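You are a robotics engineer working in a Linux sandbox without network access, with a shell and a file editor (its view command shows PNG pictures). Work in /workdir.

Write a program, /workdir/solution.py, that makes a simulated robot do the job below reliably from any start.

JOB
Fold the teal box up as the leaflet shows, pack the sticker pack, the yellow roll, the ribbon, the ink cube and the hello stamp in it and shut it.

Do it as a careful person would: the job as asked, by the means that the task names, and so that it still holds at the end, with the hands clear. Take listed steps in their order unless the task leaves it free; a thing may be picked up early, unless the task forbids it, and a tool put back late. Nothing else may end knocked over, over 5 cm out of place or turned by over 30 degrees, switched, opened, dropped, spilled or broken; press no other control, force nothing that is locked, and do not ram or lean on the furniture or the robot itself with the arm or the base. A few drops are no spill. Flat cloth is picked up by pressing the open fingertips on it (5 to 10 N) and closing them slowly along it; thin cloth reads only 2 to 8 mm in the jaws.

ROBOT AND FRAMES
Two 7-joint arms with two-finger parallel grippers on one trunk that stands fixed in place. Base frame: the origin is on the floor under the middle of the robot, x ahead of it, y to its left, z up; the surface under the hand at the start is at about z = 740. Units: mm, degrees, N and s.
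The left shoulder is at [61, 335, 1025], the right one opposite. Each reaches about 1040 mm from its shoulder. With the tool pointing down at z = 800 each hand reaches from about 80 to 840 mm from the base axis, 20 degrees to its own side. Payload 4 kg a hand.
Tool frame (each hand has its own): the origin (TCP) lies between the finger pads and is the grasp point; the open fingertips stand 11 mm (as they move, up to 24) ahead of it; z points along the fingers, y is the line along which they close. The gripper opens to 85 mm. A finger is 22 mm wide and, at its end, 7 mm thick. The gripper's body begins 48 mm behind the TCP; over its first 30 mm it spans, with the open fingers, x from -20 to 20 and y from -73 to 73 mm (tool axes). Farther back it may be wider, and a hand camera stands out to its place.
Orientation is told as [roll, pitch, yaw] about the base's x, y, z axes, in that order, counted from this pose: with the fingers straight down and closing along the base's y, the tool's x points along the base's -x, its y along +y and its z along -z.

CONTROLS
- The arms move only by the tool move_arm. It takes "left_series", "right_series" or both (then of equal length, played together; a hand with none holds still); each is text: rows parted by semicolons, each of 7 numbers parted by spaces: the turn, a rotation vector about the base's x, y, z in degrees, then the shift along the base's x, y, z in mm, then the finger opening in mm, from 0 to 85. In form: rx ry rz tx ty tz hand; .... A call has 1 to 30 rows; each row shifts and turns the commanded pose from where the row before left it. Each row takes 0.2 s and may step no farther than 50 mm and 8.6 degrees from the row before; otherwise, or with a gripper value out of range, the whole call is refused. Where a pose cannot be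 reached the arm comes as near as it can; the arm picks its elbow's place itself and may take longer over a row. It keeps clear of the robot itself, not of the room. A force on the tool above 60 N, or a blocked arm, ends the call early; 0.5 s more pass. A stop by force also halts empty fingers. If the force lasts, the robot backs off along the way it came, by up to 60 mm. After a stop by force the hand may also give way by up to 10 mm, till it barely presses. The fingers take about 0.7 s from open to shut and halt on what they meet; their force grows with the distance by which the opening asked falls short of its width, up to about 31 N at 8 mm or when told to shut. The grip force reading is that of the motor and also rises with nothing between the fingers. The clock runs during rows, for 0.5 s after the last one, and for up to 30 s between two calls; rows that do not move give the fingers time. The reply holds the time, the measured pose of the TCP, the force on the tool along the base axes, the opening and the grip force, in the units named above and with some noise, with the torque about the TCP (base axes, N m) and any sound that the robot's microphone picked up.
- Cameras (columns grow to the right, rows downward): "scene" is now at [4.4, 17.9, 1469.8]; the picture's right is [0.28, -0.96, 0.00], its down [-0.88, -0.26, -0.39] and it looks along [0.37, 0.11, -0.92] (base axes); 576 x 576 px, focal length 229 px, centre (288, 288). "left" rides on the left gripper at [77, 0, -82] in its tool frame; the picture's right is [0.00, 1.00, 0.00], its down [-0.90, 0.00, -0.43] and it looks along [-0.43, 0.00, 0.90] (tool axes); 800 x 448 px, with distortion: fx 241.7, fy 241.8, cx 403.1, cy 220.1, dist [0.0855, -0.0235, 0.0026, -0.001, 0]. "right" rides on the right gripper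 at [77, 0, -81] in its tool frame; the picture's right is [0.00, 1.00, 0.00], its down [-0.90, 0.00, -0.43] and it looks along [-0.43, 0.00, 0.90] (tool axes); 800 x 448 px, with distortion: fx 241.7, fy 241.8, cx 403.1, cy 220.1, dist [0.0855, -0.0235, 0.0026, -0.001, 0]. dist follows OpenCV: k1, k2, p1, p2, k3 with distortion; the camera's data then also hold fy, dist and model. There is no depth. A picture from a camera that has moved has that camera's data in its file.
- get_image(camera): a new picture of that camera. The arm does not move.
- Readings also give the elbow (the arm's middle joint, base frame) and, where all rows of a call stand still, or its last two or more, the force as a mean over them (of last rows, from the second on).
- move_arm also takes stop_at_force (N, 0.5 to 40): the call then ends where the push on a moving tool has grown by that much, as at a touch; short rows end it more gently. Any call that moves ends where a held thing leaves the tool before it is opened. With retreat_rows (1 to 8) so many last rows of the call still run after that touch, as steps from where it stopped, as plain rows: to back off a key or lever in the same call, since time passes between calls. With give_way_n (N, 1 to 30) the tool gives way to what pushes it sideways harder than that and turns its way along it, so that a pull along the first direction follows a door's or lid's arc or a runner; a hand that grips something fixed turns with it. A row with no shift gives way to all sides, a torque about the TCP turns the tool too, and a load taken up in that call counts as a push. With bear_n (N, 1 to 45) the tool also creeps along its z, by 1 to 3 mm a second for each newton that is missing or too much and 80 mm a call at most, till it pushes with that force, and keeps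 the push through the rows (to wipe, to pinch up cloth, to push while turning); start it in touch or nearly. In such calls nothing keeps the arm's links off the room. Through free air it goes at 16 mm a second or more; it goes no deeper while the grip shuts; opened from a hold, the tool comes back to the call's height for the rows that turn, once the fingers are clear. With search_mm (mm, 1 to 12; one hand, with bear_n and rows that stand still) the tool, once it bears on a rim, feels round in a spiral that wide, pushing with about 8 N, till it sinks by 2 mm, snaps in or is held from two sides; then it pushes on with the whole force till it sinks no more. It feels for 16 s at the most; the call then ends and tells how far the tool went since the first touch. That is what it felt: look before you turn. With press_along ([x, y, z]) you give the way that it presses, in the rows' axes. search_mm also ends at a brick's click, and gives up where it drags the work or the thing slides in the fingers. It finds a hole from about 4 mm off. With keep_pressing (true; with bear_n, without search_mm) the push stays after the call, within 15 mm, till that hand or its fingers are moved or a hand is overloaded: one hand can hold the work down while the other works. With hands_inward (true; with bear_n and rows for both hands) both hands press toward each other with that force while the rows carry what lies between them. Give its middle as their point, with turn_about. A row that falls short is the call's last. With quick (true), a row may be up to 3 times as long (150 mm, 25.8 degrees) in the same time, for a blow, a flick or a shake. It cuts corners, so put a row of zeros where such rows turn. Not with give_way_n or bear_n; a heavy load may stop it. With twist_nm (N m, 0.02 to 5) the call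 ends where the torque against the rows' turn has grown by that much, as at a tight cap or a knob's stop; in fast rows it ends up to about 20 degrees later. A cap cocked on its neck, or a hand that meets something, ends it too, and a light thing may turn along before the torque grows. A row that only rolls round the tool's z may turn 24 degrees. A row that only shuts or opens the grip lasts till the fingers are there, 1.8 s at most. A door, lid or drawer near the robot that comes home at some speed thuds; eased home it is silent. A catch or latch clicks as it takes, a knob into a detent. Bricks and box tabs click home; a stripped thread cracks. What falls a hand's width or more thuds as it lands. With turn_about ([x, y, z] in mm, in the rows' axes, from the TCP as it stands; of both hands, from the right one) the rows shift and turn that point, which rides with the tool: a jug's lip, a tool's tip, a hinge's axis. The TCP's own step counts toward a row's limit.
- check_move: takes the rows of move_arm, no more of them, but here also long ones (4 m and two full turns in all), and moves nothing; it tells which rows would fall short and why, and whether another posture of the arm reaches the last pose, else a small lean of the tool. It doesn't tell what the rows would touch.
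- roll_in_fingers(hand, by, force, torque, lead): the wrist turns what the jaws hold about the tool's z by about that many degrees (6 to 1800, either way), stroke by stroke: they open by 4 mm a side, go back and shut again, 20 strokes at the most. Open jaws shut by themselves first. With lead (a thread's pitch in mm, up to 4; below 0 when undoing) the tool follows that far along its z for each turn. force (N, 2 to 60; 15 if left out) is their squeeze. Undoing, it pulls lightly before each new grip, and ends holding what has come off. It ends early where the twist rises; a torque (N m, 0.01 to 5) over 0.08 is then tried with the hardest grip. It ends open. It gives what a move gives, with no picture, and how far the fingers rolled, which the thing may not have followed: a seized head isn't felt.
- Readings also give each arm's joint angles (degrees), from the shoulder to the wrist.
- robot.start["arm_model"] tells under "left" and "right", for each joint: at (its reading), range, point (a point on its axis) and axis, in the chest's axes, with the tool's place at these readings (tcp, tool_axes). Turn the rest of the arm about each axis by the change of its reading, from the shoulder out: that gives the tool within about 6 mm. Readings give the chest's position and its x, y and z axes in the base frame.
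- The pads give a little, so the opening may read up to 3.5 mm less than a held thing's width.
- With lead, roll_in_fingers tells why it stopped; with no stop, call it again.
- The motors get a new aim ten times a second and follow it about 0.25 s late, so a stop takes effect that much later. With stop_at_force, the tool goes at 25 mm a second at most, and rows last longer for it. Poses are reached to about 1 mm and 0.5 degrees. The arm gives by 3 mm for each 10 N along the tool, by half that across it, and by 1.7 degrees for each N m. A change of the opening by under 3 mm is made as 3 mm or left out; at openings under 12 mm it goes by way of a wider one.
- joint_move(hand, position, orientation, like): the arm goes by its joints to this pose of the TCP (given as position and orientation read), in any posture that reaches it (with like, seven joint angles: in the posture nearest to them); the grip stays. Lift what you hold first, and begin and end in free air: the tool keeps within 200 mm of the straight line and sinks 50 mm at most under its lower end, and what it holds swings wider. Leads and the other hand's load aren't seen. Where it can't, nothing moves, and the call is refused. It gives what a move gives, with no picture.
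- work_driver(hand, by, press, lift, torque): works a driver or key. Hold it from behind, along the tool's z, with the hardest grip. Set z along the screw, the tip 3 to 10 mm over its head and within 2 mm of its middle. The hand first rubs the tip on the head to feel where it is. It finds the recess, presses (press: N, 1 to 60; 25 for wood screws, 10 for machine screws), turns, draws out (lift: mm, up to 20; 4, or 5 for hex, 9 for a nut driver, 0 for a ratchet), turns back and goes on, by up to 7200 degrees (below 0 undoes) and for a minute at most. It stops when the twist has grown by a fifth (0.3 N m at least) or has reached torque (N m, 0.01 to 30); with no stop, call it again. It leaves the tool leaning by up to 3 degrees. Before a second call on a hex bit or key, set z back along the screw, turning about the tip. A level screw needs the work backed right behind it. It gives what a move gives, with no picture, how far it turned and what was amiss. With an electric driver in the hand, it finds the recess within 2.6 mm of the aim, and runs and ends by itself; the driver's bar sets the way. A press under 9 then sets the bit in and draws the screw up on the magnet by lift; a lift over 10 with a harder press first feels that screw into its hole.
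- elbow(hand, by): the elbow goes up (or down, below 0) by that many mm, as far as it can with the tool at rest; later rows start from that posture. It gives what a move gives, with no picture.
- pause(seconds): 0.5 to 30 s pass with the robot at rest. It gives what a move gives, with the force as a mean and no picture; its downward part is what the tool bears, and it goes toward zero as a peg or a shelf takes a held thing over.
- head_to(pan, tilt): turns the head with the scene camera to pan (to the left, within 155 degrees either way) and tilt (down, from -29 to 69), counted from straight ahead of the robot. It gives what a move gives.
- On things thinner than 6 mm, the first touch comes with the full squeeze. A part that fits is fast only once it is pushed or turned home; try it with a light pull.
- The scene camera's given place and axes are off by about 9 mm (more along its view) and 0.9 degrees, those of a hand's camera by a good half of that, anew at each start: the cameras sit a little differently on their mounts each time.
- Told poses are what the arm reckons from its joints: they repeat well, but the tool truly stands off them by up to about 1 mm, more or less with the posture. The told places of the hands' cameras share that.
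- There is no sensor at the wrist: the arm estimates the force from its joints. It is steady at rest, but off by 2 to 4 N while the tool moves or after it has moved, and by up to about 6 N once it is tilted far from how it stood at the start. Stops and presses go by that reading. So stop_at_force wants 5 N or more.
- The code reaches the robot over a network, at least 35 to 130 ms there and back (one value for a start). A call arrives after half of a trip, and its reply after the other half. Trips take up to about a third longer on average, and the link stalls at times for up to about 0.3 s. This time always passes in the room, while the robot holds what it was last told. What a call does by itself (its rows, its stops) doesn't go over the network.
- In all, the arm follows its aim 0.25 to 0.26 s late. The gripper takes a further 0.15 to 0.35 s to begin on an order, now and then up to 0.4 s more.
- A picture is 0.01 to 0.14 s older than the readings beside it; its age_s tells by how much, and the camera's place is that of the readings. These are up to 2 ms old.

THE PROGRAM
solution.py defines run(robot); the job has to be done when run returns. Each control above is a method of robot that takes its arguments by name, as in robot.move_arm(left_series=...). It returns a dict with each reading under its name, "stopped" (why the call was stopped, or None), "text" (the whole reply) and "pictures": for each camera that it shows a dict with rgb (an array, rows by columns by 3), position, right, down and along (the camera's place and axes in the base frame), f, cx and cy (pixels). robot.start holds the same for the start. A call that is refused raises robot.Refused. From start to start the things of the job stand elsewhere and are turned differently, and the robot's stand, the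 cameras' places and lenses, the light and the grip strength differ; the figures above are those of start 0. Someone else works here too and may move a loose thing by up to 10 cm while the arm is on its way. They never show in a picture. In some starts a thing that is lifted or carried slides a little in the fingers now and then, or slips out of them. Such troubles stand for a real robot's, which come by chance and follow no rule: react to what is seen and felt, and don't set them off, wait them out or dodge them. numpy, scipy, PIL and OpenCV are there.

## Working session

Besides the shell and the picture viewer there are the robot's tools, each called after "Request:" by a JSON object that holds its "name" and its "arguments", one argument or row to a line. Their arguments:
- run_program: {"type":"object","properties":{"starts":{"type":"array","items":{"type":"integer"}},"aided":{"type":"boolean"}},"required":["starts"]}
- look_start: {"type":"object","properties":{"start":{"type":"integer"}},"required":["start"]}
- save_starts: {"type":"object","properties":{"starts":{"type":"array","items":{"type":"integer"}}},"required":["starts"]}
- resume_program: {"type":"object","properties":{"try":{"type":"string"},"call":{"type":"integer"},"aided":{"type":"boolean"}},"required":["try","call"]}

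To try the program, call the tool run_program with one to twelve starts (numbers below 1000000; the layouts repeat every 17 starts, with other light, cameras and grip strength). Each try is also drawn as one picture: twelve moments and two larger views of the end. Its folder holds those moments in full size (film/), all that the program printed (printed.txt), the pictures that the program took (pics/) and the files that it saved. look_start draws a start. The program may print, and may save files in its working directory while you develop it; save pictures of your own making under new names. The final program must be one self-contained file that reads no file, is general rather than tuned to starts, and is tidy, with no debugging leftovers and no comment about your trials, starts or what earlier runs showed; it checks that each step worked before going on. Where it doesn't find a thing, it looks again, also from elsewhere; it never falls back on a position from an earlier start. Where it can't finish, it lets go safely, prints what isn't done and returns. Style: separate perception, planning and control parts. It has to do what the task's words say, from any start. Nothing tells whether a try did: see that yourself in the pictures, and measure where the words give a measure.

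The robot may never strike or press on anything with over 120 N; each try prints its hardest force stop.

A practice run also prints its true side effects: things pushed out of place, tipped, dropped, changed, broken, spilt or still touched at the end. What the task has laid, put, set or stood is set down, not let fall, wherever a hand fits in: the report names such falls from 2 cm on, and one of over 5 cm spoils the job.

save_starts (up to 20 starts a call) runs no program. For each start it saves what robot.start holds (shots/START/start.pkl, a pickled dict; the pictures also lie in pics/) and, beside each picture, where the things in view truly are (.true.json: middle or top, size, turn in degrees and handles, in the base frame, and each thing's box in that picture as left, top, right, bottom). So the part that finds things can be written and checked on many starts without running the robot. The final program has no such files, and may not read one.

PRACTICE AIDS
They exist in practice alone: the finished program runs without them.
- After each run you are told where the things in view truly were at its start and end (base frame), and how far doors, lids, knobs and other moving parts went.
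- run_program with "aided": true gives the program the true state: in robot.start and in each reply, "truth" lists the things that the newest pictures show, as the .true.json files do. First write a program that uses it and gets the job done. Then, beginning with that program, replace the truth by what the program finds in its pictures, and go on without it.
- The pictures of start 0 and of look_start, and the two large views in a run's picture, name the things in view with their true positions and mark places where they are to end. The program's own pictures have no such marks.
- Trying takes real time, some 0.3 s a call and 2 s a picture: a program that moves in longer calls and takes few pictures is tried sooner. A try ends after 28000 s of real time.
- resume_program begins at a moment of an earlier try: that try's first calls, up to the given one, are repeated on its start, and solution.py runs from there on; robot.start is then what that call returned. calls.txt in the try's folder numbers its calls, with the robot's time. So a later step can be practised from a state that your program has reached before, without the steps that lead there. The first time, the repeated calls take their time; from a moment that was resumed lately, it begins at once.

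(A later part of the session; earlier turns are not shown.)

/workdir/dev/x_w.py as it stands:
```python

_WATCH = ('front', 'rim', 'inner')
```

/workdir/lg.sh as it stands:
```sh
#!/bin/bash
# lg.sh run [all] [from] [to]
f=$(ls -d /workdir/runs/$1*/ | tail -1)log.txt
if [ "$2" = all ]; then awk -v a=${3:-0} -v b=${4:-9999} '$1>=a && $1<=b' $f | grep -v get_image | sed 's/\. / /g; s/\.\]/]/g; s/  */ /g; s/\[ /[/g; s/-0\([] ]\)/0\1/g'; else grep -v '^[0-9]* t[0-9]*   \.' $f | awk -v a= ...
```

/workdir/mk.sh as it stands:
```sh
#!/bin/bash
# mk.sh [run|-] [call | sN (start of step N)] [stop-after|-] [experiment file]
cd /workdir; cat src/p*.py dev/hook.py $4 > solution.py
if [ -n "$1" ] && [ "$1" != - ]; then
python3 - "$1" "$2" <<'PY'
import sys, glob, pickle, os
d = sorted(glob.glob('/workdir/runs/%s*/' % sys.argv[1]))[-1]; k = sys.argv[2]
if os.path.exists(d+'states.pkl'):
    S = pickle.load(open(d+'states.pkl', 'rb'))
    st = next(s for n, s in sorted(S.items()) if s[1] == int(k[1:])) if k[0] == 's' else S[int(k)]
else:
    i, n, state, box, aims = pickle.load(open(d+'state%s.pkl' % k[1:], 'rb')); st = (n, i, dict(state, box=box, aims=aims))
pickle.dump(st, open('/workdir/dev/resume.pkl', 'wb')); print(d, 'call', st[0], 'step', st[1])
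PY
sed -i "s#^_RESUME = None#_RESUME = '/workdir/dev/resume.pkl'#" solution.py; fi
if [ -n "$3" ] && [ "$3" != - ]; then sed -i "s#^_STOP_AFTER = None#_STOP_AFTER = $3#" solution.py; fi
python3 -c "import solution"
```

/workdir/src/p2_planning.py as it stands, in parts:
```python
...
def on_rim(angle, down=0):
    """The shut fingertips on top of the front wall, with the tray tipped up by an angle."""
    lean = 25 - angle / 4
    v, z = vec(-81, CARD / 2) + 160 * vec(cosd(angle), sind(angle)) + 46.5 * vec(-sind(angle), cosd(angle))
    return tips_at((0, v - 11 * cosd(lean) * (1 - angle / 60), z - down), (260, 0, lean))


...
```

```bash
cd /workdir; W=210 ./lg.sh 067_start46 all 124 136; echo; awk '/===== 12/{f=1} f' runs/066_start47/log.txt | grep -v get_image| sed 's/\. / /g; s/  */ /g; s/front=.*//' | cut -c1-230 | head -24; grep -n -B8 -A3 "not between" runs/066_start41/log.txt | sed 's/\. / /g; s/  */ /g; s/front=.*//' | cut -c1-250
```

```text
124 t0 ===== 3 the front wall
125 t286 fly 1384 l [1 148 125] F[-1 -1 -2] w60.3 r [0 -59 23] F[-1 -1 38] w0.0 front=6.2 rim=41.4 inner=12.7 
126 t288 act 1691 l [1 148 39] F[0 -2 -3] w60.3 r [0 -59 23] F[-1 -1 38] w0.0 front=6.2 rim=41.4 inner=12.7 
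127 t290 act 1692 l [0 111 37] F[-1 0 -3] w60.8 r [0 -59 23] F[-1 -1 38] w0.0 front=6.3 rim=41.9 inner=13.0 
128 t294 act 1693 l [0 74 77] F[-2 3 3] w61.1 r [0 -59 23] F[-1 -1 38] w0.0 front=77.8 rim=41.9 inner=13.0 
129 t297 act 1694 l [1 124 126] F[-2 -2 -5] w60.3 r [0 -59 23] F[-1 -1 38] w0.0 front=37.9 rim=41.7 inner=13.0 
131 t297 M 0.71 0.48 all 0.67 [425.5 -236.4 -0.5] err [-0.5 -0.4 0.5] fs 79/76 ns 81/81 ffe 83/84 fbe 89/87 nfe 82/87 nbe 88/88 front 36/38 rim 49/42 inner 7/13
132 t308 fly 1384 l [-42 169 125] F[-3 0 -2] w40.3 r [0 -59 23] F[-1 -2 38] w0.0 front=37.9 rim=41.7 inner=13.0 
133 t310 act 1707 l [-42 169 64] F[-1 -1 -1] w40.3 r [0 -59 23] F[-1 -1 38] w0.0 front=37.9 rim=41.7 inner=13.0 
134 t316 act 1708 l [-41 65 61] F[-1 3 0] w34.3 r [0 -59 25] F[-1 0 5] w0.0 front=90.7 rim=79.6 inner=32.8 stopped in row 25 (left hand): the held thing left the tool; the commanded pose is now the measured one
135 t316 act 1708 l [-41 65 58] F[1 3 3] w34.8 r [1 -59 24] F[-2 -2 42] w0.0 front=90.7 rim=82.0 inner=33.7 
136 t318 act 1710 l [-41 67 52] F[0 2 5] w29.6 r [1 -59 24] F[-2 -2 42] w0.0 front=90.7 rim=92.1 inner=38.3 

330 t753 ===== 12 shutting the box
331 t758 fly 1376 l [ 0 79 201.] F[-0 -1 -2.] w0.0 r [ 0 -292 200.] F[-1 1 -1.] w85.1 
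333 t758 M 0.80 0.63 all 0.73 [ 421.5 -238.3 1.4] err [ 1.5 -3.3 -0.6] fs 89/89 ns 89/89 ffe 90/90 fbe 88/89 nfe 90/90 nbe 88/92 front 90/89 rim 81/81 inner 98/98 back 39/39 flap 49/52 fw 102/99 nw 101/100
334 t761 act 1938 l [ 0 79 84.] F[ 1 -1 -2.] w0.0 r [ -1 -291 200.] F[-1 1 -1.] w85.1 
335 t763 act 1940 l [ 1 79 68.] F[ 2 -1 -2.] w0.0 r [ -1 -291 200.] F[-1 1 -1.] w85.1 
335 t763 !! shutting the lid: the front wall is not held down
336 t765 release 1567 l [ 0 79 150.] F[-0 -1 -3.] w0.0 r [ -1 -291 200.] F[-1 1 -1.] w85.1 
337 t768 fly 1376 l [ 1 150 200.] F[ 1 0 -2.] w0.0 r [ 0 -169 200.] F[ 0 1 -0.] w0.0 
339 t768 M 0.74 0.73 all 0.76 [ 420 -231.8 1.8] err [ 0 -0.8 -0.2] fs 89/89 ns 89/89 ffe 90/90 fbe 89/89 nfe 90/90 nbe 92/92 front 90/89 rim 81/81 inner 98/98 back 38/39 lid 0/-0 flap 62/52 fw 99/99 nw 99/100
340 t786 fly 1376 l [ 2 80 201.] F[-1 1 -2.] w0.0 r [ -1 -292 200.] F[-1 2 0.] w85.1 
342 t786 M 0.90 0.54 all 0.71 [ 420.8 -233.1 1.1] err [ 0.8 -2.1 -0.9] fs 89/89 ns 89/89 ffe 90/90 fbe 88/89 nfe 90/90 nbe 88/92 front 90/89 rim 81/81 inner 98/98 back 38/39 lid 0/-0 flap 62/52 fw 98/99 nw 101/100
343 t788 act 1938 l [ 1 79 83.] F[-1 1 -2.] w0.0 r [ 1 -290 200.] F[-1 2 0.] w85.1 
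344 t790 act 1940 l [ 0 78 75.] F[1 1 8.] w0.0 r [ 1 -290 201.] F[-1 2 0.] w85.1 
345 t793 act 1943 l [ 0 78 75.] F[1 1 9.] w0.0 r [ -1 -290 65.] F[-0 2 -1.] w85.1 
346 t799 act 1944 l [ 0 78 75.] F[1 1 8.] w0.0 r [ 0 -66 86.] F[ 0 -1 -1.] w85.1 
347 t801 act 1944 l [ 0 78 75.] F[1 1 8.] w0.0 r [ 1 -62 71.] F[-0 1 -0.] w85.1 
348 t803 act 1945 l [ -0 124 83.] F[ 1 0 -3.] w0.0 r [ 1 -62 71.] F[-1 1 -0.] w85.1 
349 t804 act 1946 l [ -0 127 108.] F[ 1 -0 -2.] w0.0 r [ 1 -52 65.] F[ 0 -0 1.] w85.1 
350 t806 act 1948 l [ -0 127 108.] F[ 1 -1 -2.] w0.0 r [ 1 -52 64.] F[1 0 1.] w85.1 
351 t810 act 1949 l [ 1 75 92.] F[ 1 5 -3.] w0.0 r [ 1 -52 66.] F[-1 -1 2.] w86.0 
352 t813 act 1951 l [ 0 82 75.] F[ 2 1 -5.] w0.0 r [ 2 -47 60.] F[ 1 -2 7.] w85.7 
353 t814 act 1953 l [ 0 104 82.] F[ 0 -3 -4.] w0.0 r [ 1 -46 59.] F[ 1 -0 4.] w86.0 
354 t815 act 1954 l [ -0 176 142.] F[ 0 -1 -4.] w0.0 r [ 1 -46 59.] F[ 1 -0 4.] w86.0 
355 t819 act 1955 l [ -0 175 141.] F[ 1 0 -2.] w0.0 r [ 1 -43 52.] F[0 1 2.] w85.7 
255-221 t520 fly 1376 l [ 1 80 130.] F[ 2 0 -2.] w0.0 r [ -71 -328 260.] F[ 0 1 -2.] w0.0 
256-222 t526 fly 1376 l [ 97 319 104.] F[ 0 1 -0.] w72.4 r [ -71 -328 260.] F[-1 2 -2.] w0.0 
257-223 t526 get_image {'camera': 'left'} pic 53
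258-223 t526 T left ribbon [-51.2 463.1 -1.6] e[-0 -2 0.] cube [129.2 216.4 -46.6] e[-0.9 0.2 0 ] roll [ 16.9 284.8 -1.6] e[-0.1 -0.4 0 ] pack [ 94.2 316.9 68.9] e[-1.7 -2.3 -0.5] stamp [173.2 409.1 -82.6] e[-1.2 -1.9 1 ]
259-224 t530 fly 1376 l [ 95 316 104.] F[-0 0 -2.] w72.4 r [ -71 -328 260.] F[-1 2 -2.] w0.0 
260-225 t531 pick 1865 l [ 95 317 56.] F[ 0 1 -1.] w72.4 r [ -71 -328 260.] F[-1 2 -2.] w0.0 
261-226 t533 pick 1866 l [ 95 315 31.] F[-1 -1 3.] w72.8 r [ -71 -328 260.] F[-1 2 -2.] w0.0 
262-227 t535 pick 1868 l [ 98 314 36.] F[ 2 -2 10.] w42.5 r [ -71 -328 260.] F[-1 1 -2.] w0.0 
263:227 t535 !! packing the sticker pack: it is not between the fingers
264-228 t538 release 1567 l [ 95 316 150.] F[ 1 0 -2.] w40.7 r [ -71 -328 260.] F[-1 1 -2.] w0.0 
265-229 t542 fly 1376 l [ 0 149 199.] F[ 2 1 -1.] w0.0 r [ 0 -170 200.] F[-1 0 -1.] w0.0 
266-230 t542 get_image {'camera': 'left'} pic 54
```

```bash
cd /workdir; cat dev/lib.py; for r in 066_start47 066_start45; do awk '/===== 6/{f=1} f' runs/$r/log.txt | grep -E " M |=====" | sed 's/  */ /g; s/fs .*inner [0-9/]*//' | cut -c1-200; done
```

```text
import json, glob, os, sys, time, pickle
from PIL import Image
for _f in sorted(glob.glob('/workdir/src/p*.py')):
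    exec(compile(open(_f).read(), _f, 'exec'))
np.set_printoptions(suppress=True, precision=2, linewidth=200)
def pic(path):
    d = json.load(open(path.replace('.png', '.json'))); d['rgb'] = np.array(Image.open(path).convert('RGB')); return d
def view(path, mounts={}):
    cam = path[:-4].split('_')[-1]
    return View(cam, pic(path), mounts.get(cam))
def truth(n):
    out = {}
    for cam in ('left', 'right', 'scene'):
        for t in json.load(open('/workdir/shots/%d/pics/000_%s.true.json' % (n, cam)))['things']: out[t['name']] = t
    return out
def true_box(n):
    t = truth(n % 17)['teal box']; return Box(t['centre'][0], t['centre'][1], t['yaw'] % 360-180)
def overlay(v, box, sc=1, reach=4):
    im = cv2.resize(v.rgb.astype(np.uint8), None, fx=sc, fy=sc, interpolation=cv2.INTER_CUBIC)
    e = expected_edges(v, box); s = seen_edges(e, reach)
    for P, col in ((e.pixels, (255,0,0)), (s.pixels, (255,255,0))):
        for p in P: cv2.circle(im, tuple(int(round(((x+.5)*sc-.5)*16)) for x in p), 12, col, -1, cv2.LINE_AA, 4)
    return im
def save(ims, cols, name='m'):
    h = max(i.shape[0] for i in ims); w = max(i.shape[1] for i in ims)
    W = np.zeros((h*((len(ims)+cols-1)//cols), w*cols, 3), np.uint8)
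    for k, i in enumerate(ims): W[k//cols*h:k//cols*h+i.shape[0], k%cols*w:k%cols*w+i.shape[1]] = np.clip(i, 0, 255)
    Image.fromarray(W).save('/workdir/pics/%s.png' % name)
def rundir(run): return sorted(glob.glob('/workdir/runs/%s*/' % run))[-1]
def runpics(run): return sorted(f for f in glob.glob(rundir(run)+'pics/*.png') if not f.split('/')[-1].startswith('000'))
def measured(run, call):
    d = pickle.load(open(rundir(run)+'m%03d.pkl' % call, 'rb')); fs = runpics(run)
    d['views'] = [view(f, d['mounts']) for f in fs[d['npic']-len(d['cams']):d['npic']]]
    d['box'], d['out'] = Box(*d['box'][:5]), Box(*d['out'][:5]); return d
def _pics(run):
    fs = runpics(run); calls = [int(l.split()[0]) for l in open(rundir(run)+'log.txt') if ' get_image ' in l]
    return dict(zip(calls, fs[len(fs)-len(calls):]))
def measured(run, call):
    d = pickle.load(open(rundir(run)+'m%03d.pkl' % call, 'rb')); P = _pics(run)
    d['views'] = [view(P[c], d['mounts']) for c in range(call-len(d['cams'])+1, call+1)]
    d['box'], d['out'] = Box(*d['box'][:5]), Box(*d['out'][:5]); return d
def seen(run, call):
    s = pickle.load(open(rundir(run)+'states.pkl', 'rb'))[call][2]
    return view(_pics(run)[call], s['mounts']), Table(*s['table']), Box(*s['box'][:5])
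243 t571 ===== 6 setting the tray down
248 t583 M 0.82 0.78 all 0.83 [ 420.3 -242.2 1.7] err [ 0.8 -1.5 -0.3]  back 37/37 flap 50/52 fw 97/99 nw 102/100
254 t593 M 0.79 0.78 all 0.81 [ 421.3 -236.7 1.5] err [ 1.3 -1.7 -0.5]  back 38/37 flap 51/52 fw 98/99 nw 102/100
254 t593 ===== 7 packing the sticker pack
264 t618 M 0.60 all 0.60 [ 420.8 -233.5 1.9] err [ 0.8 1.5 -0.1]  back 38/39 flap 51/52 fw 99/99 nw 102/100
270 t632 M 0.81 all 0.81 [ 420.1 -236.8 1.5] err [ 0.1 -1.8 -0.5]  back 38/39 flap 51/52 fw 99/99 nw 101/100
270 t632 ===== 8 packing the yellow roll
279 t652 M 0.72 all 0.72 [ 419.4 -235.3 1.9] err [-0.6 -0.3 -0.1]  back 39/39 flap 51/52 fw 101/99 nw 98/100
285 t664 M 0.81 all 0.81 [ 420.2 -236.9 1.5] err [ 0.2 -1.9 -0.5]  back 37/39 flap 51/52 fw 101/99 nw 100/100
285 t664 ===== 9 packing the ribbon
294 t684 M 0.63 all 0.63 [ 419.7 -237.5 1.6] err [-0.3 -2.5 -0.4]  back 38/39 flap 51/52 fw 101/99 nw 99/100
300 t694 M 0.81 all 0.81 [ 420.3 -237.1 1.5] err [ 0.3 -2.1 -0.5]  back 37/39 flap 51/52 fw 101/99 nw 100/100
300 t694 ===== 10 packing the ink cube
309 t712 M 0.68 all 0.68 [ 419.2 -234.8 1.2] err [-0.8 0.2 -0.8]  back 37/39 flap 51/52 fw 101/99 nw 100/100
315 t723 M 0.81 all 0.81 [ 420.4 -237. 1.6] err [ 0.4 -2. -0.4]  back 38/39 flap 51/52 fw 101/99 nw 100/100
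315 t723 ===== 11 packing the hello stamp
324 t742 M 0.63 all 0.63 [ 420.3 -236.1 1.9] err [ 0.3 -1.1 -0.1]  back 39/39 flap 51/52 fw 102/99 nw 100/100
330 t753 M 0.82 all 0.82 [ 420.3 -237.3 1.5] err [ 0.3 -2.3 -0.5]  back 38/39 flap 51/52 fw 102/99 nw 100/100
330 t753 ===== 12 shutting the box
333 t758 M 0.80 0.63 all 0.73 [ 421.5 -238.3 1.4] err [ 1.5 -3.3 -0.6]  back 39/39 flap 49/52 fw 102/99 nw 101/100
339 t768 M 0.74 0.73 all 0.76 [ 420. -231.8 1.8] err [ 0. -0.8 -0.2]  back 38/39 lid 0/-0 flap 62/52 fw 99/99 nw 99/100
342 t786 M 0.90 0.54 all 0.71 [ 420.8 -233.1 1.1] err [ 0.8 -2.1 -0.9]  back 38/39 lid 0/-0 flap 62/52 fw 98/99 nw 101/100
360 t827 M 0.51 0.85 all 0.77 [ 419.7 -227.6 1.4] err [-1.3 -1.6 0.4]  back 85/88 lid 94/92 flap 86/87 fw 98/98 nw 101/100
214 t486 ===== 6 setting the tray down
219 t496 M 0.89 0.86 all 0.90 [ 397.4 -237.5 1.9] err [ 0.9 -0.4 -0.1]  back 38/37 flap 48/49 fw 98/99 nw 93/92
225 t505 M 0.70 0.81 all 0.79 [ 397.2 -238.3 2.1] err [ 1.2 -0.3 0.1]  back 39/37 flap 47/49 fw 98/99 nw 95/92
225 t505 ===== 7 packing the sticker pack
235 t527 M 0.66 all 0.66 [ 396.6 -237.8 2.2] err [0.6 0.2 0.2]  back 39/39 flap 47/49 fw 99/99 nw 95/92
241 t536 M 0.89 all 0.89 [ 396.4 -238.2 2.1] err [ 0.4 -0.2 0.1]  back 40/39 flap 47/49 fw 99/99 nw 93/92
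241 t536 ===== 8 packing the yellow roll
250 t556 M 0.68 all 0.68 [ 396.7 -237.6 2.1] err [0.7 0.4 0.1]  back 39/39 flap 47/49 fw 98/99 nw 91/92
256 t568 M 0.88 all 0.88 [ 396.5 -238.2 2.1] err [ 0.5 -0.2 0.1]  back 40/39 flap 47/49 fw 98/99 nw 93/92
256 t568 ===== 9 packing the ribbon
266 t595 M 0.85 all 0.85 [ 396.1 -238. 2.2] err [ 0.1 -0. 0.2]  back 39/39 flap 47/49 fw 99/99 nw 91/92
273 t610 M 0.88 all 0.88 [ 396.4 -238.2 2.2] err [ 0.4 -0.2 0.2]  back 40/39 flap 47/49 fw 99/99 nw 92/92
273 t610 ===== 10 packing the ink cube
282 t628 M 0.74 all 0.74 [ 396.3 -238.4 2.3] err [ 0.3 -0.4 0.3]  back 40/39 flap 47/49 fw 99/99 nw 92/92
288 t639 M 0.88 all 0.88 [ 396.7 -238.3 2.1] err [ 0.7 -0.3 0.1]  back 39/39 flap 47/49 fw 99/99 nw 92/92
288 t639 ===== 11 packing the hello stamp
297 t658 M 0.68 all 0.68 [ 397.8 -239.4 2. ] err [ 1.8 -1.4 0. ]  back 40/39 flap 47/49 fw 99/99 nw 93/92
303 t669 M 0.87 all 0.87 [ 396.7 -238.4 2.1] err [ 0.7 -0.4 0.1]  back 40/39 flap 47/49 fw 99/99 nw 93/92
303 t669 ===== 12 shutting the box
306 t674 M 0.88 0.65 all 0.78 [ 397.4 -238.9 2.1] err [ 1.4 -0.9 0.1]  back 40/39 flap 45/49 fw 99/99 nw 93/92
324 t714 M 0.67 0.84 all 0.81 [ 397.1 -232.2 1.6] err [ 1.1 -0.2 -0.4]  back 86/87 lid 94/92 flap 86/88 fw 99/98 nw 93/92
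```

```bash
cd /workdir; sed -i 's/+ 160 \* vec(cosd(angle), sind(angle)) + 46.5/+ 163 * vec(cosd(angle), sind(angle)) + 46.5/' src/p2_planning.py; grep -n "163 \* vec" src/p2_planning.py; ./mk.sh - - - dev/x_w.py
```

```text
265:    v, z = vec(-81, CARD / 2) + 163 * vec(cosd(angle), sind(angle)) + 46.5 * vec(-sind(angle), cosd(angle))
```

Request:
{"name": "run_program", "arguments": {
  "starts": [48,49,50,51,52,53,55,56,57,58,59,71],
  "aided": true
}}

```text
start 48: the program ran to its end; ended at 779 s after 348 calls; force stops 0; side effects: none; picture: runs/068_start48/film.png
truly, at the start (base frame, mm): teal box middle [493.0, -213.0, 741.0], turned 179.0 degrees; sticker pack middle [442.0, 82.0, 748.0], turned -137.0 degrees; teal box inside top [493.0, -215.0, 743.0], turned 179.0 degrees; yellow roll middle [559.0, 100.0, 751.0], turned 87.0 degrees; ribbon middle [347.0, 65.0, 749.0], turned 105.0 degrees; ink cube middle [412.0, 184.0, 749.0], turned 37.0 degrees; hello stamp middle [506.0, 185.0, 750.0], turned -159.0 degrees; black thumb nut middle [550.0, 400.0, 867.0], turned -90.0 degrees; white drive gear middle [550.0, 400.0, 853.0], turned -90.0 degrees; orange collar middle [550.0, 400.0, 841.0], turned -90.0 degrees; ball bearing middle [550.0, 400.0, 829.0], turned -90.0 degrees; brass sleeve middle [550.0, 400.0, 815.0], turned -90.0 degrees; green guide wheel middle [550.0, 400.0, 801.0], turned -90.0 degrees; worn roller middle [550.0, 400.0, 782.0], turned -90.0 degrees; new roller middle [500.0, 280.0, 754.0], turned -90.0 degrees; feed spindle leaflet middle [779.0, 400.0, 873.0], turned -90.0 degrees
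truly, at the end (base frame, mm): teal box middle [438.0, -224.0, 741.0], turned -178.0 degrees; teal box inside top [438.0, -226.0, 743.0], turned -178.0 degrees; teal box wall top middle [436.0, -146.0, 787.0], turned to 79.9 degrees (shut 90.0, open 0.0); teal box front wall middle [436.0, -142.0, 764.0], turned to 89.4 degrees (shut 90.0, open 0.0); teal box inner wall middle [436.0, -150.0, 766.0], turned to 99.0 degrees (shut 90.0, open 0.0); teal box lid flap middle [436.0, -154.0, 769.0], turned to 87.7 degrees (shut 90.0, open 0.0); teal box left front ear middle [494.0, -144.0, 764.0], turned to 89.6 degrees (shut 90.0, open 0.0); teal box back wall middle [441.0, -307.0, 764.0], turned to 87.9 degrees (shut 90.0, open 0.0); teal box lid middle [439.0, -231.0, 787.0], turned to 92.0 degrees (shut 90.0, open 0.0); teal box left back ear middle [502.0, -300.0, 764.0], turned to 90.2 degrees (shut 90.0, open 0.0); teal box left lid wing middle [518.0, -225.0, 770.0], turned to 98.1 degrees (shut 90.0, open 0.0); teal box right lid wing middle [357.0, -231.0, 769.0], turned to 92.7 degrees (shut 90.0, open 0.0); teal box right side middle [351.0, -227.0, 764.0], turned to 89.1 degrees (shut 90.0, open 0.0); teal box left side middle [525.0, -221.0, 764.0], turned to 89.1 degrees (shut 90.0, open 0.0); teal box leaflet middle [763.0, -223.0, 873.0], turned -93.0 degrees; new roller middle [500.0, 280.0, 754.0], turned -90.0 degrees
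truly, parts that move: teal box lid turns from 90 (shut) to 0 (open) degrees: 0 at the start, -0.3 to 92 on the way, 92 at the end; teal box back wall turns from 90 (shut) to 0 (open) degrees: -0 at the start, -0.1 to 90.7 on the way, 87.9 at the end; teal box inner wall turns from 90 (shut) to 0 (open) degrees: 0 at the start, 0 to 109.9 on the way, 99 at the end; teal box wall top turns from 90 (shut) to 0 (open) degrees: -0 at the start, -0 to 97.9 on the way, 79.9 at the end; teal box left lid wing turns from 90 (shut) to 0 (open) degrees: 0 at the start, 0 to 169.8 on the way, 98.1 at the end; teal box right lid wing turns from 90 (shut) to 0 (open) degrees: 0 at the start, 0 to 165.2 on the way, 92.7 at the end; teal box front wall turns from 90 (shut) to 0 (open) degrees: -0 at the start, -0.1 to 90.6 on the way, 89.4 at the end; teal box left back ear turns from 90 (shut) to 0 (open) degrees: 0 at the start, -28.2 to 156.2 on the way, 90.2 at the end
done t=779

start 49: the program ran to its end; ended at 768 s after 349 calls; force stops 0; side effects: none; picture: runs/068_start49/film.png
truly, at the start (base frame, mm): teal box middle [437.0, -235.0, 741.0], turned -164.0 degrees; sticker pack middle [641.0, -11.0, 748.0], turned 162.0 degrees; teal box inside top [438.0, -237.0, 743.0], turned -164.0 degrees; yellow roll middle [566.0, 181.0, 751.0], turned -138.0 degrees; ribbon middle [472.0, 50.0, 749.0], turned 95.0 degrees; ink cube middle [356.0, 71.0, 749.0], turned 51.0 degrees; hello stamp middle [445.0, 236.0, 750.0], turned 106.0 degrees; black thumb nut middle [550.0, 350.0, 867.0], turned -90.0 degrees; white drive gear middle [550.0, 350.0, 853.0], turned -90.0 degrees; orange collar middle [550.0, 350.0, 841.0], turned -90.0 degrees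; ball bearing middle [550.0, 350.0, 829.0], turned -90.0 degrees; teal box back wall middle [465.0, -335.0, 741.0], turned to -0.0 degrees (shut 90.0, open 0.0); brass sleeve middle [550.0, 350.0, 815.0], turned -90.0 degrees; new roller middle [500.0, 230.0, 754.0], turned -90.0 degrees; teal box left side middle [542.0, -205.0, 741.0], turned to 0.0 degrees (shut 90.0, open 0.0); teal box left back ear middle [570.0, -305.0, 741.0], turned to 0.0 degrees (shut 90.0, open 0.0)
truly, at the end (base frame, mm): teal box middle [449.0, -227.0, 741.0], turned -179.0 degrees; teal box inside top [449.0, -228.0, 743.0], turned -179.0 degrees; teal box wall top middle [448.0, -148.0, 787.0], turned to 80.4 degrees (shut 90.0, open 0.0); teal box front wall middle [447.0, -145.0, 764.0], turned to 89.4 degrees (shut 90.0, open 0.0); teal box inner wall middle [448.0, -152.0, 765.0], turned to 98.6 degrees (shut 90.0, open 0.0); teal box lid flap middle [448.0, -157.0, 769.0], turned to 86.8 degrees (shut 90.0, open 0.0); teal box left front ear middle [506.0, -147.0, 764.0], turned to 89.6 degrees (shut 90.0, open 0.0); teal box back wall middle [450.0, -309.0, 764.0], turned to 87.2 degrees (shut 90.0, open 0.0); teal box lid middle [449.0, -234.0, 787.0], turned to 92.7 degrees (shut 90.0, open 0.0); teal box left back ear middle [511.0, -304.0, 764.0], turned to 89.4 degrees (shut 90.0, open 0.0); teal box left lid wing middle [530.0, -230.0, 769.0], turned to 91.7 degrees (shut 90.0, open 0.0); teal box right lid wing middle [367.0, -232.0, 769.0], turned to 91.8 degrees (shut 90.0, open 0.0); teal box left side middle [536.0, -225.0, 764.0], turned to 89.1 degrees (shut 90.0, open 0.0); teal box right side middle [362.0, -228.0, 764.0], turned to 89.1 degrees (shut 90.0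, open 0.0); teal box leaflet middle [750.0, -287.0, 873.0], turned -88.0 degrees; new roller middle [500.0, 230.0, 754.0], turned -90.0 degrees
truly, parts that move: teal box back wall turns from 90 (shut) to 0 (open) degrees: -0 at the start, -0.6 to 91.3 on the way, 87.2 at the end; teal box left side turns from 90 (shut) to 0 (open) degrees: 0 at the start, 0 to 151.7 on the way, 89.1 at the end; teal box left back ear turns from 90 (shut) to 0 (open) degrees: 0 at the start, -46.7 to 157.1 on the way, 89.4 at the end; teal box lid turns from 90 (shut) to 0 (open) degrees: 0 at the start, -0.2 to 92.7 on the way, 92.7 at the end; teal box inner wall turns from 90 (shut) to 0 (open) degrees: 0 at the start, 0 to 125.1 on the way, 98.6 at the end; teal box wall top turns from 90 (shut) to 0 (open) degrees: -0 at the start, -0 to 81.7 on the way, 80.4 at the end; teal box right lid wing turns from 90 (shut) to 0 (open) degrees: 0 at the start, 0 to 163.9 on the way, 91.8 at the end; teal box front wall turns from 90 (shut) to 0 (open) degrees: -0 at the start, -0.2 to 90.6 on the way, 89.4 at the end
packing the sticker pack: it is not between the fingers
done t=768

start 50: the program ran to its end; ended at 755 s after 330 calls; force stops 0; side effects: none; picture: runs/068_start50/film.png
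truly, at the start (base frame, mm): teal box middle [475.0, -252.0, 741.0], turned 171.0 degrees; sticker pack middle [491.0, 104.0, 748.0], turned 77.0 degrees; teal box inside top [475.0, -254.0, 743.0], turned 171.0 degrees; yellow roll middle [652.0, -9.0, 751.0], turned 153.0 degrees; ribbon middle [571.0, 28.0, 749.0], turned -2.0 degrees; ink cube middle [336.0, 105.0, 749.0], turned -53.0 degrees; hello stamp middle [368.0, 4.0, 750.0], turned 11.0 degrees; black thumb nut middle [500.0, 350.0, 867.0], turned -90.0 degrees; white drive gear middle [500.0, 350.0, 853.0], turned -90.0 degrees; orange collar middle [500.0, 350.0, 841.0], turned -90.0 degrees; new roller middle [450.0, 230.0, 754.0], turned -90.0 degrees; ball bearing middle [500.0, 350.0, 829.0], turned -90.0 degrees; brass sleeve middle [500.0, 350.0, 815.0], turned -90.0 degrees; green guide wheel middle [500.0, 350.0, 801.0], turned -90.0 degrees; teal box front wall middle [491.0, -149.0, 741.0], turned to -0.0 degrees (shut 90.0, open 0.0); worn roller middle [500.0, 350.0, 782.0], turned -90.0 degrees
truly, at the end (base frame, mm): teal box middle [416.0, -223.0, 741.0], turned -179.0 degrees; teal box inside top [416.0, -224.0, 743.0], turned -179.0 degrees; teal box wall top middle [414.0, -144.0, 787.0], turned to 81.4 degrees (shut 90.0, open 0.0); teal box front wall middle [414.0, -141.0, 764.0], turned to 89.4 degrees (shut 90.0, open 0.0); teal box inner wall middle [415.0, -148.0, 765.0], turned to 97.6 degrees (shut 90.0, open 0.0); teal box lid flap middle [415.0, -152.0, 769.0], turned to 87.2 degrees (shut 90.0, open 0.0); teal box left front ear middle [473.0, -143.0, 764.0], turned to 89.6 degrees (shut 90.0, open 0.0); teal box back wall middle [418.0, -305.0, 764.0], turned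 to 87.5 degrees (shut 90.0, open 0.0); teal box lid middle [416.0, -230.0, 787.0], turned to 92.3 degrees (shut 90.0, open 0.0); teal box left back ear middle [480.0, -300.0, 764.0], turned to 89.4 degrees (shut 90.0, open 0.0); teal box left lid wing middle [496.0, -225.0, 770.0], turned to 98.2 degrees (shut 90.0, open 0.0); teal box right lid wing middle [335.0, -229.0, 769.0], turned to 92.1 degrees (shut 90.0, open 0.0); teal box right side middle [329.0, -225.0, 764.0], turned to 89.1 degrees (shut 90.0, open 0.0); teal box left side middle [503.0, -221.0, 764.0], turned to 89.1 degrees (shut 90.0, open 0.0); new roller middle [450.0, 230.0, 754.0], turned -90.0 degrees; teal box leaflet middle [724.0, -314.0, 873.0], turned -92.0 degrees
truly, parts that move: teal box front wall turns from 90 (shut) to 0 (open) degrees: -0 at the start, -0.1 to 90.7 on the way, 89.4 at the end; teal box lid turns from 90 (shut) to 0 (open) degrees: 0 at the start, -0.3 to 92.3 on the way, 92.3 at the end; teal box back wall turns from 90 (shut) to 0 (open) degrees: -0 at the start, -0.5 to 91.3 on the way, 87.5 at the end; teal box inner wall turns from 90 (shut) to 0 (open) degrees: 0 at the start, 0 to 123.5 on the way, 97.6 at the end; teal box wall top turns from 90 (shut) to 0 (open) degrees: -0 at the start, -0 to 82.5 on the way, 81.4 at the end; teal box left lid wing turns from 90 (shut) to 0 (open) degrees: 0 at the start, 0 to 169.6 on the way, 98.2 at the end; teal box left back ear turns from 90 (shut) to 0 (open) degrees: 0 at the start, -33.3 to 156 on the way, 89.4 at the end; teal box right lid wing turns from 90 (shut) to 0 (open) degrees: 0 at the start, 0 to 164.4 on the way, 92.1 at the end
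done t=754

start 51: the program ran to its end; ended at 748 s after 341 calls; force stops 0; side effects: none; picture: runs/068_start51/film.png
truly, at the start (base frame, mm): teal box middle [409.0, -109.0, 741.0], turned 165.0 degrees; sticker pack middle [490.0, 136.0, 748.0], turned -57.0 degrees; teal box inside top [408.0, -110.0, 743.0], turned 165.0 degrees; yellow roll middle [479.0, 245.0, 751.0], turned 138.0 degrees; ribbon middle [314.0, 105.0, 749.0], turned -25.0 degrees; ink cube middle [368.0, 170.0, 749.0], turned 170.0 degrees; hello stamp middle [319.0, 334.0, 750.0], turned 14.0 degrees; black thumb nut middle [500.0, 500.0, 867.0], turned -90.0 degrees; white drive gear middle [500.0, 500.0, 853.0], turned -90.0 degrees; orange collar middle [500.0, 500.0, 841.0], turned -90.0 degrees; ball bearing middle [500.0, 500.0, 829.0], turned -90.0 degrees; brass sleeve middle [500.0, 500.0, 815.0], turned -90.0 degrees; teal box leaflet middle [699.0, -93.0, 873.0], turned -94.0 degrees; green guide wheel middle [500.0, 500.0, 801.0], turned -90.0 degrees; teal box left side middle [514.0, -137.0, 741.0], turned to 0.0 degrees (shut 90.0, open 0.0); new roller middle [450.0, 380.0, 754.0], turned -90.0 degrees
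truly, at the end (base frame, mm): teal box middle [420.0, -233.0, 741.0], turned -178.0 degrees; teal box inside top [420.0, -234.0, 743.0], turned -178.0 degrees; teal box wall top middle [418.0, -154.0, 787.0], turned to 80.7 degrees (shut 90.0, open 0.0); teal box front wall middle [418.0, -151.0, 764.0], turned to 89.4 degrees (shut 90.0, open 0.0); teal box inner wall middle [418.0, -158.0, 765.0], turned to 98.3 degrees (shut 90.0, open 0.0); teal box lid flap middle [418.0, -162.0, 767.0], turned to 86.8 degrees (shut 90.0, open 0.0); teal box left front ear middle [476.0, -153.0, 764.0], turned to 89.6 degrees (shut 90.0, open 0.0); teal box back wall middle [422.0, -315.0, 764.0], turned to 87.5 degrees (shut 90.0, open 0.0); teal box lid middle [420.0, -240.0, 786.0], turned to 92.9 degrees (shut 90.0, open 0.0); teal box left back ear middle [483.0, -310.0, 764.0], turned to 89.4 degrees (shut 90.0, open 0.0); teal box left lid wing middle [499.0, -235.0, 769.0], turned to 98.7 degrees (shut 90.0, open 0.0); teal box right lid wing middle [341.0, -239.0, 769.0], turned to 98.8 degrees (shut 90.0, open 0.0); teal box left side middle [507.0, -231.0, 764.0], turned to 89.2 degrees (shut 90.0, open 0.0); teal box right side middle [333.0, -235.0, 764.0], turned to 89.2 degrees (shut 90.0, open 0.0); teal box leaflet middle [699.0, -93.0, 873.0], turned -94.0 degrees
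truly, parts that move: teal box left side turns from 90 (shut) to 0 (open) degrees: 0 at the start, 0 to 147.3 on the way, 89.2 at the end; teal box lid turns from 90 (shut) to 0 (open) degrees: 0 at the start, -0.5 to 92.9 on the way, 92.9 at the end; teal box inner wall turns from 90 (shut) to 0 (open) degrees: 0 at the start, 0 to 123.4 on the way, 98.3 at the end; teal box back wall turns from 90 (shut) to 0 (open) degrees: -0 at the start, -0.5 to 91 on the way, 87.5 at the end; teal box wall top turns from 90 (shut) to 0 (open) degrees: -0 at the start, -0 to 81.8 on the way, 80.7 at the end; teal box left lid wing turns from 90 (shut) to 0 (open) degrees: 0 at the start, 0 to 169.8 on the way, 98.7 at the end; teal box front wall turns from 90 (shut) to 0 (open) degrees: -0 at the start, -0.2 to 90.7 on the way, 89.4 at the end; teal box left back ear turns from 90 (shut) to 0 (open) degrees: 0 at the start, -29.8 to 154.5 on the way, 89.4 at the end
done t=748

start 52: the program ran to its end; ended at 641 s after 279 calls; force stops 0; side effects: none; picture: runs/068_start52/film.png
truly, at the start (base frame, mm): teal box middle [402.0, -199.0, 741.0], turned 170.0 degrees; sticker pack middle [590.0, 133.0, 748.0], turned -83.0 degrees; teal box inside top [401.0, -201.0, 743.0], turned 170.0 degrees; yellow roll middle [290.0, 123.0, 751.0], turned -173.0 degrees; ribbon middle [481.0, 64.0, 749.0], turned 157.0 degrees; ink cube middle [654.0, 103.0, 749.0], turned 2.0 degrees; hello stamp middle [401.0, 202.0, 750.0], turned -180.0 degrees; black thumb nut middle [500.0, 400.0, 867.0], turned -90.0 degrees; white drive gear middle [500.0, 400.0, 853.0], turned -90.0 degrees; orange collar middle [500.0, 400.0, 841.0], turned -90.0 degrees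; ball bearing middle [500.0, 400.0, 829.0], turned -90.0 degrees; brass sleeve middle [500.0, 400.0, 815.0], turned -90.0 degrees; green guide wheel middle [500.0, 400.0, 801.0], turned -90.0 degrees; new roller middle [450.0, 280.0, 754.0], turned -90.0 degrees; worn roller middle [500.0, 400.0, 782.0], turned -90.0 degrees; teal box leaflet middle [696.0, -181.0, 873.0], turned -92.0 degrees
truly, at the end (base frame, mm): teal box middle [418.0, -264.0, 794.0], turned -180.0 degrees; sticker pack middle [590.0, 133.0, 748.0], turned -83.0 degrees; teal box inside top [418.0, -266.0, 794.0], turned -180.0 degrees; yellow roll middle [290.0, 123.0, 751.0], turned -173.0 degrees; ribbon middle [481.0, 64.0, 749.0], turned 157.0 degrees; ink cube middle [654.0, 103.0, 749.0], turned 2.0 degrees; hello stamp middle [401.0, 202.0, 750.0], turned -180.0 degrees; teal box wall top middle [418.0, -233.0, 879.0], turned to 73.1 degrees (shut 90.0, open 0.0); teal box inner wall middle [418.0, -222.0, 860.0], turned to 105.6 degrees (shut 90.0, open 0.0); teal box front wall middle [418.0, -216.0, 863.0], turned to 89.7 degrees (shut 90.0, open 0.0); teal box right side middle [331.0, -279.0, 811.0], turned to 88.3 degrees (shut 90.0, open 0.0); teal box left front ear middle [476.0, -218.0, 862.0], turned to 89.6 degrees (shut 90.0, open 0.0); teal box left side middle [505.0, -278.0, 811.0], turned to 88.4 degrees (shut 90.0, open 0.0); teal box right back ear middle [356.0, -340.0, 761.0], turned to 87.2 degrees (shut 90.0, open 0.0); teal box left back ear middle [480.0, -339.0, 761.0], turned to 88.3 degrees (shut 90.0, open 0.0); teal box back wall middle [418.0, -350.0, 741.0], turned to 39.7 degrees (shut 90.0, open 0.0)
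truly, parts that move: teal box lid turns from 90 (shut) to 0 (open) degrees: 0 at the start, -0.6 to 1.8 on the way, -0 at the end; teal box back wall turns from 90 (shut) to 0 (open) degrees: -0 at the start, -1.5 to 91.4 on the way, 39.7 at the end; teal box inner wall turns from 90 (shut) to 0 (open) degrees: 0 at the start, 0 to 109.9 on the way, 105.6 at the end; teal box wall top turns from 90 (shut) to 0 (open) degrees: -0 at the start, -0 to 98.3 on the way, 73.1 at the end; teal box left lid wing turns from 90 (shut) to 0 (open) degrees: 0 at the start, 0 to 0.1 on the way, 0.1 at the end; teal box front wall turns from 90 (shut) to 0 (open) degrees: -0 at the start, -0.2 to 120.6 on the way, 89.7 at the end; teal box right lid wing turns from 90 (shut) to 0 (open) degrees: 0 at the start, 0 to 0.1 on the way, 0.1 at the end; teal box left back ear turns from 90 (shut) to 0 (open) degrees: 0 at the start, -44.2 to 158.1 on the way, 88.3 at the end
locking the front wall: the box is not where it was
folding the near wing: a pose was out of reach
drawing back: a pose was out of reach
drawing back: a pose was out of reach
drawing back: a pose was out of reach
drawing back: a pose was out of reach
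Stopped at the wings and the flap the hands cannot draw back

start 53: the program ran to its end; ended at 828 s after 353 calls; force stops 0; side effects: none; picture: runs/068_start53/film.png
truly, at the start (base frame, mm): teal box middle [365.0, -180.0, 741.0], turned 176.0 degrees; sticker pack middle [609.0, 106.0, 748.0], turned 28.0 degrees; teal box inside top [365.0, -181.0, 743.0], turned 176.0 degrees; yellow roll middle [395.0, 116.0, 751.0], turned -44.0 degrees; ribbon middle [499.0, 210.0, 749.0], turned 63.0 degrees; ink cube middle [414.0, 37.0, 749.0], turned 133.0 degrees; hello stamp middle [321.0, 75.0, 750.0], turned -177.0 degrees; black thumb nut middle [500.0, 400.0, 867.0], turned -90.0 degrees; white drive gear middle [500.0, 400.0, 853.0], turned -90.0 degrees; orange collar middle [500.0, 400.0, 841.0], turned -90.0 degrees; ball bearing middle [500.0, 400.0, 829.0], turned -90.0 degrees; new roller middle [450.0, 280.0, 754.0], turned -90.0 degrees; brass sleeve middle [500.0, 400.0, 815.0], turned -90.0 degrees; green guide wheel middle [500.0, 400.0, 801.0], turned -90.0 degrees; worn roller middle [500.0, 400.0, 782.0], turned -90.0 degrees; teal box left side middle [474.0, -188.0, 741.0], turned to 0.0 degrees (shut 90.0, open 0.0)
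truly, at the end (base frame, mm): teal box inside top [424.0, -226.0, 743.0], turned -179.0 degrees; teal box wall top middle [422.0, -146.0, 787.0], turned to 85.0 degrees (shut 90.0, open 0.0); teal box front wall middle [422.0, -143.0, 764.0], turned to 89.4 degrees (shut 90.0, open 0.0); teal box inner wall middle [422.0, -150.0, 765.0], turned to 94.0 degrees (shut 90.0, open 0.0); teal box lid flap middle [422.0, -154.0, 768.0], turned to 87.3 degrees (shut 90.0, open 0.0); teal box left front ear middle [481.0, -145.0, 764.0], turned to 89.6 degrees (shut 90.0, open 0.0); teal box back wall middle [426.0, -307.0, 764.0], turned to 87.8 degrees (shut 90.0, open 0.0); teal box lid middle [424.0, -231.0, 786.0], turned to 92.4 degrees (shut 90.0, open 0.0); teal box left back ear middle [488.0, -301.0, 764.0], turned to 89.5 degrees (shut 90.0, open 0.0); teal box left lid wing middle [505.0, -226.0, 769.0], turned to 92.9 degrees (shut 90.0, open 0.0); teal box right lid wing middle [343.0, -230.0, 769.0], turned to 92.0 degrees (shut 90.0, open 0.0); teal box left side middle [511.0, -222.0, 764.0], turned to 89.1 degrees (shut 90.0, open 0.0); teal box right side middle [337.0, -227.0, 764.0], turned to 89.1 degrees (shut 90.0, open 0.0); teal box leaflet middle [713.0, -249.0, 873.0], turned -84.0 degrees; new roller middle [450.0, 280.0, 754.0], turned -90.0 degrees
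truly, parts that move: teal box left side turns from 90 (shut) to 0 (open) degrees: 0 at the start, 0 to 153.9 on the way, 89.1 at the end; teal box lid turns from 90 (shut) to 0 (open) degrees: 0 at the start, -0.2 to 92.4 on the way, 92.4 at the end; teal box inner wall turns from 90 (shut) to 0 (open) degrees: 0 at the start, 0 to 110.1 on the way, 94 at the end; teal box wall top turns from 90 (shut) to 0 (open) degrees: -0 at the start, -0 to 97.6 on the way, 85 at the end; teal box front wall turns from 90 (shut) to 0 (open) degrees: -0 at the start, -0.2 to 90.7 on the way, 89.4 at the end; teal box back wall turns from 90 (shut) to 0 (open) degrees: -0 at the start, -0.1 to 90.7 on the way, 87.8 at the end; teal box right lid wing turns from 90 (shut) to 0 (open) degrees: 0 at the start, 0 to 164.2 on the way, 92 at the end; teal box left lid wing turns from 90 (shut) to 0 (open) degrees: 0 at the start, 0 to 165.9 on the way, 92.9 at the end
done t=827

start 55: the program ran to its end; ended at 803 s after 361 calls; force stops 0; side effects: none; picture: runs/068_start55/film.png
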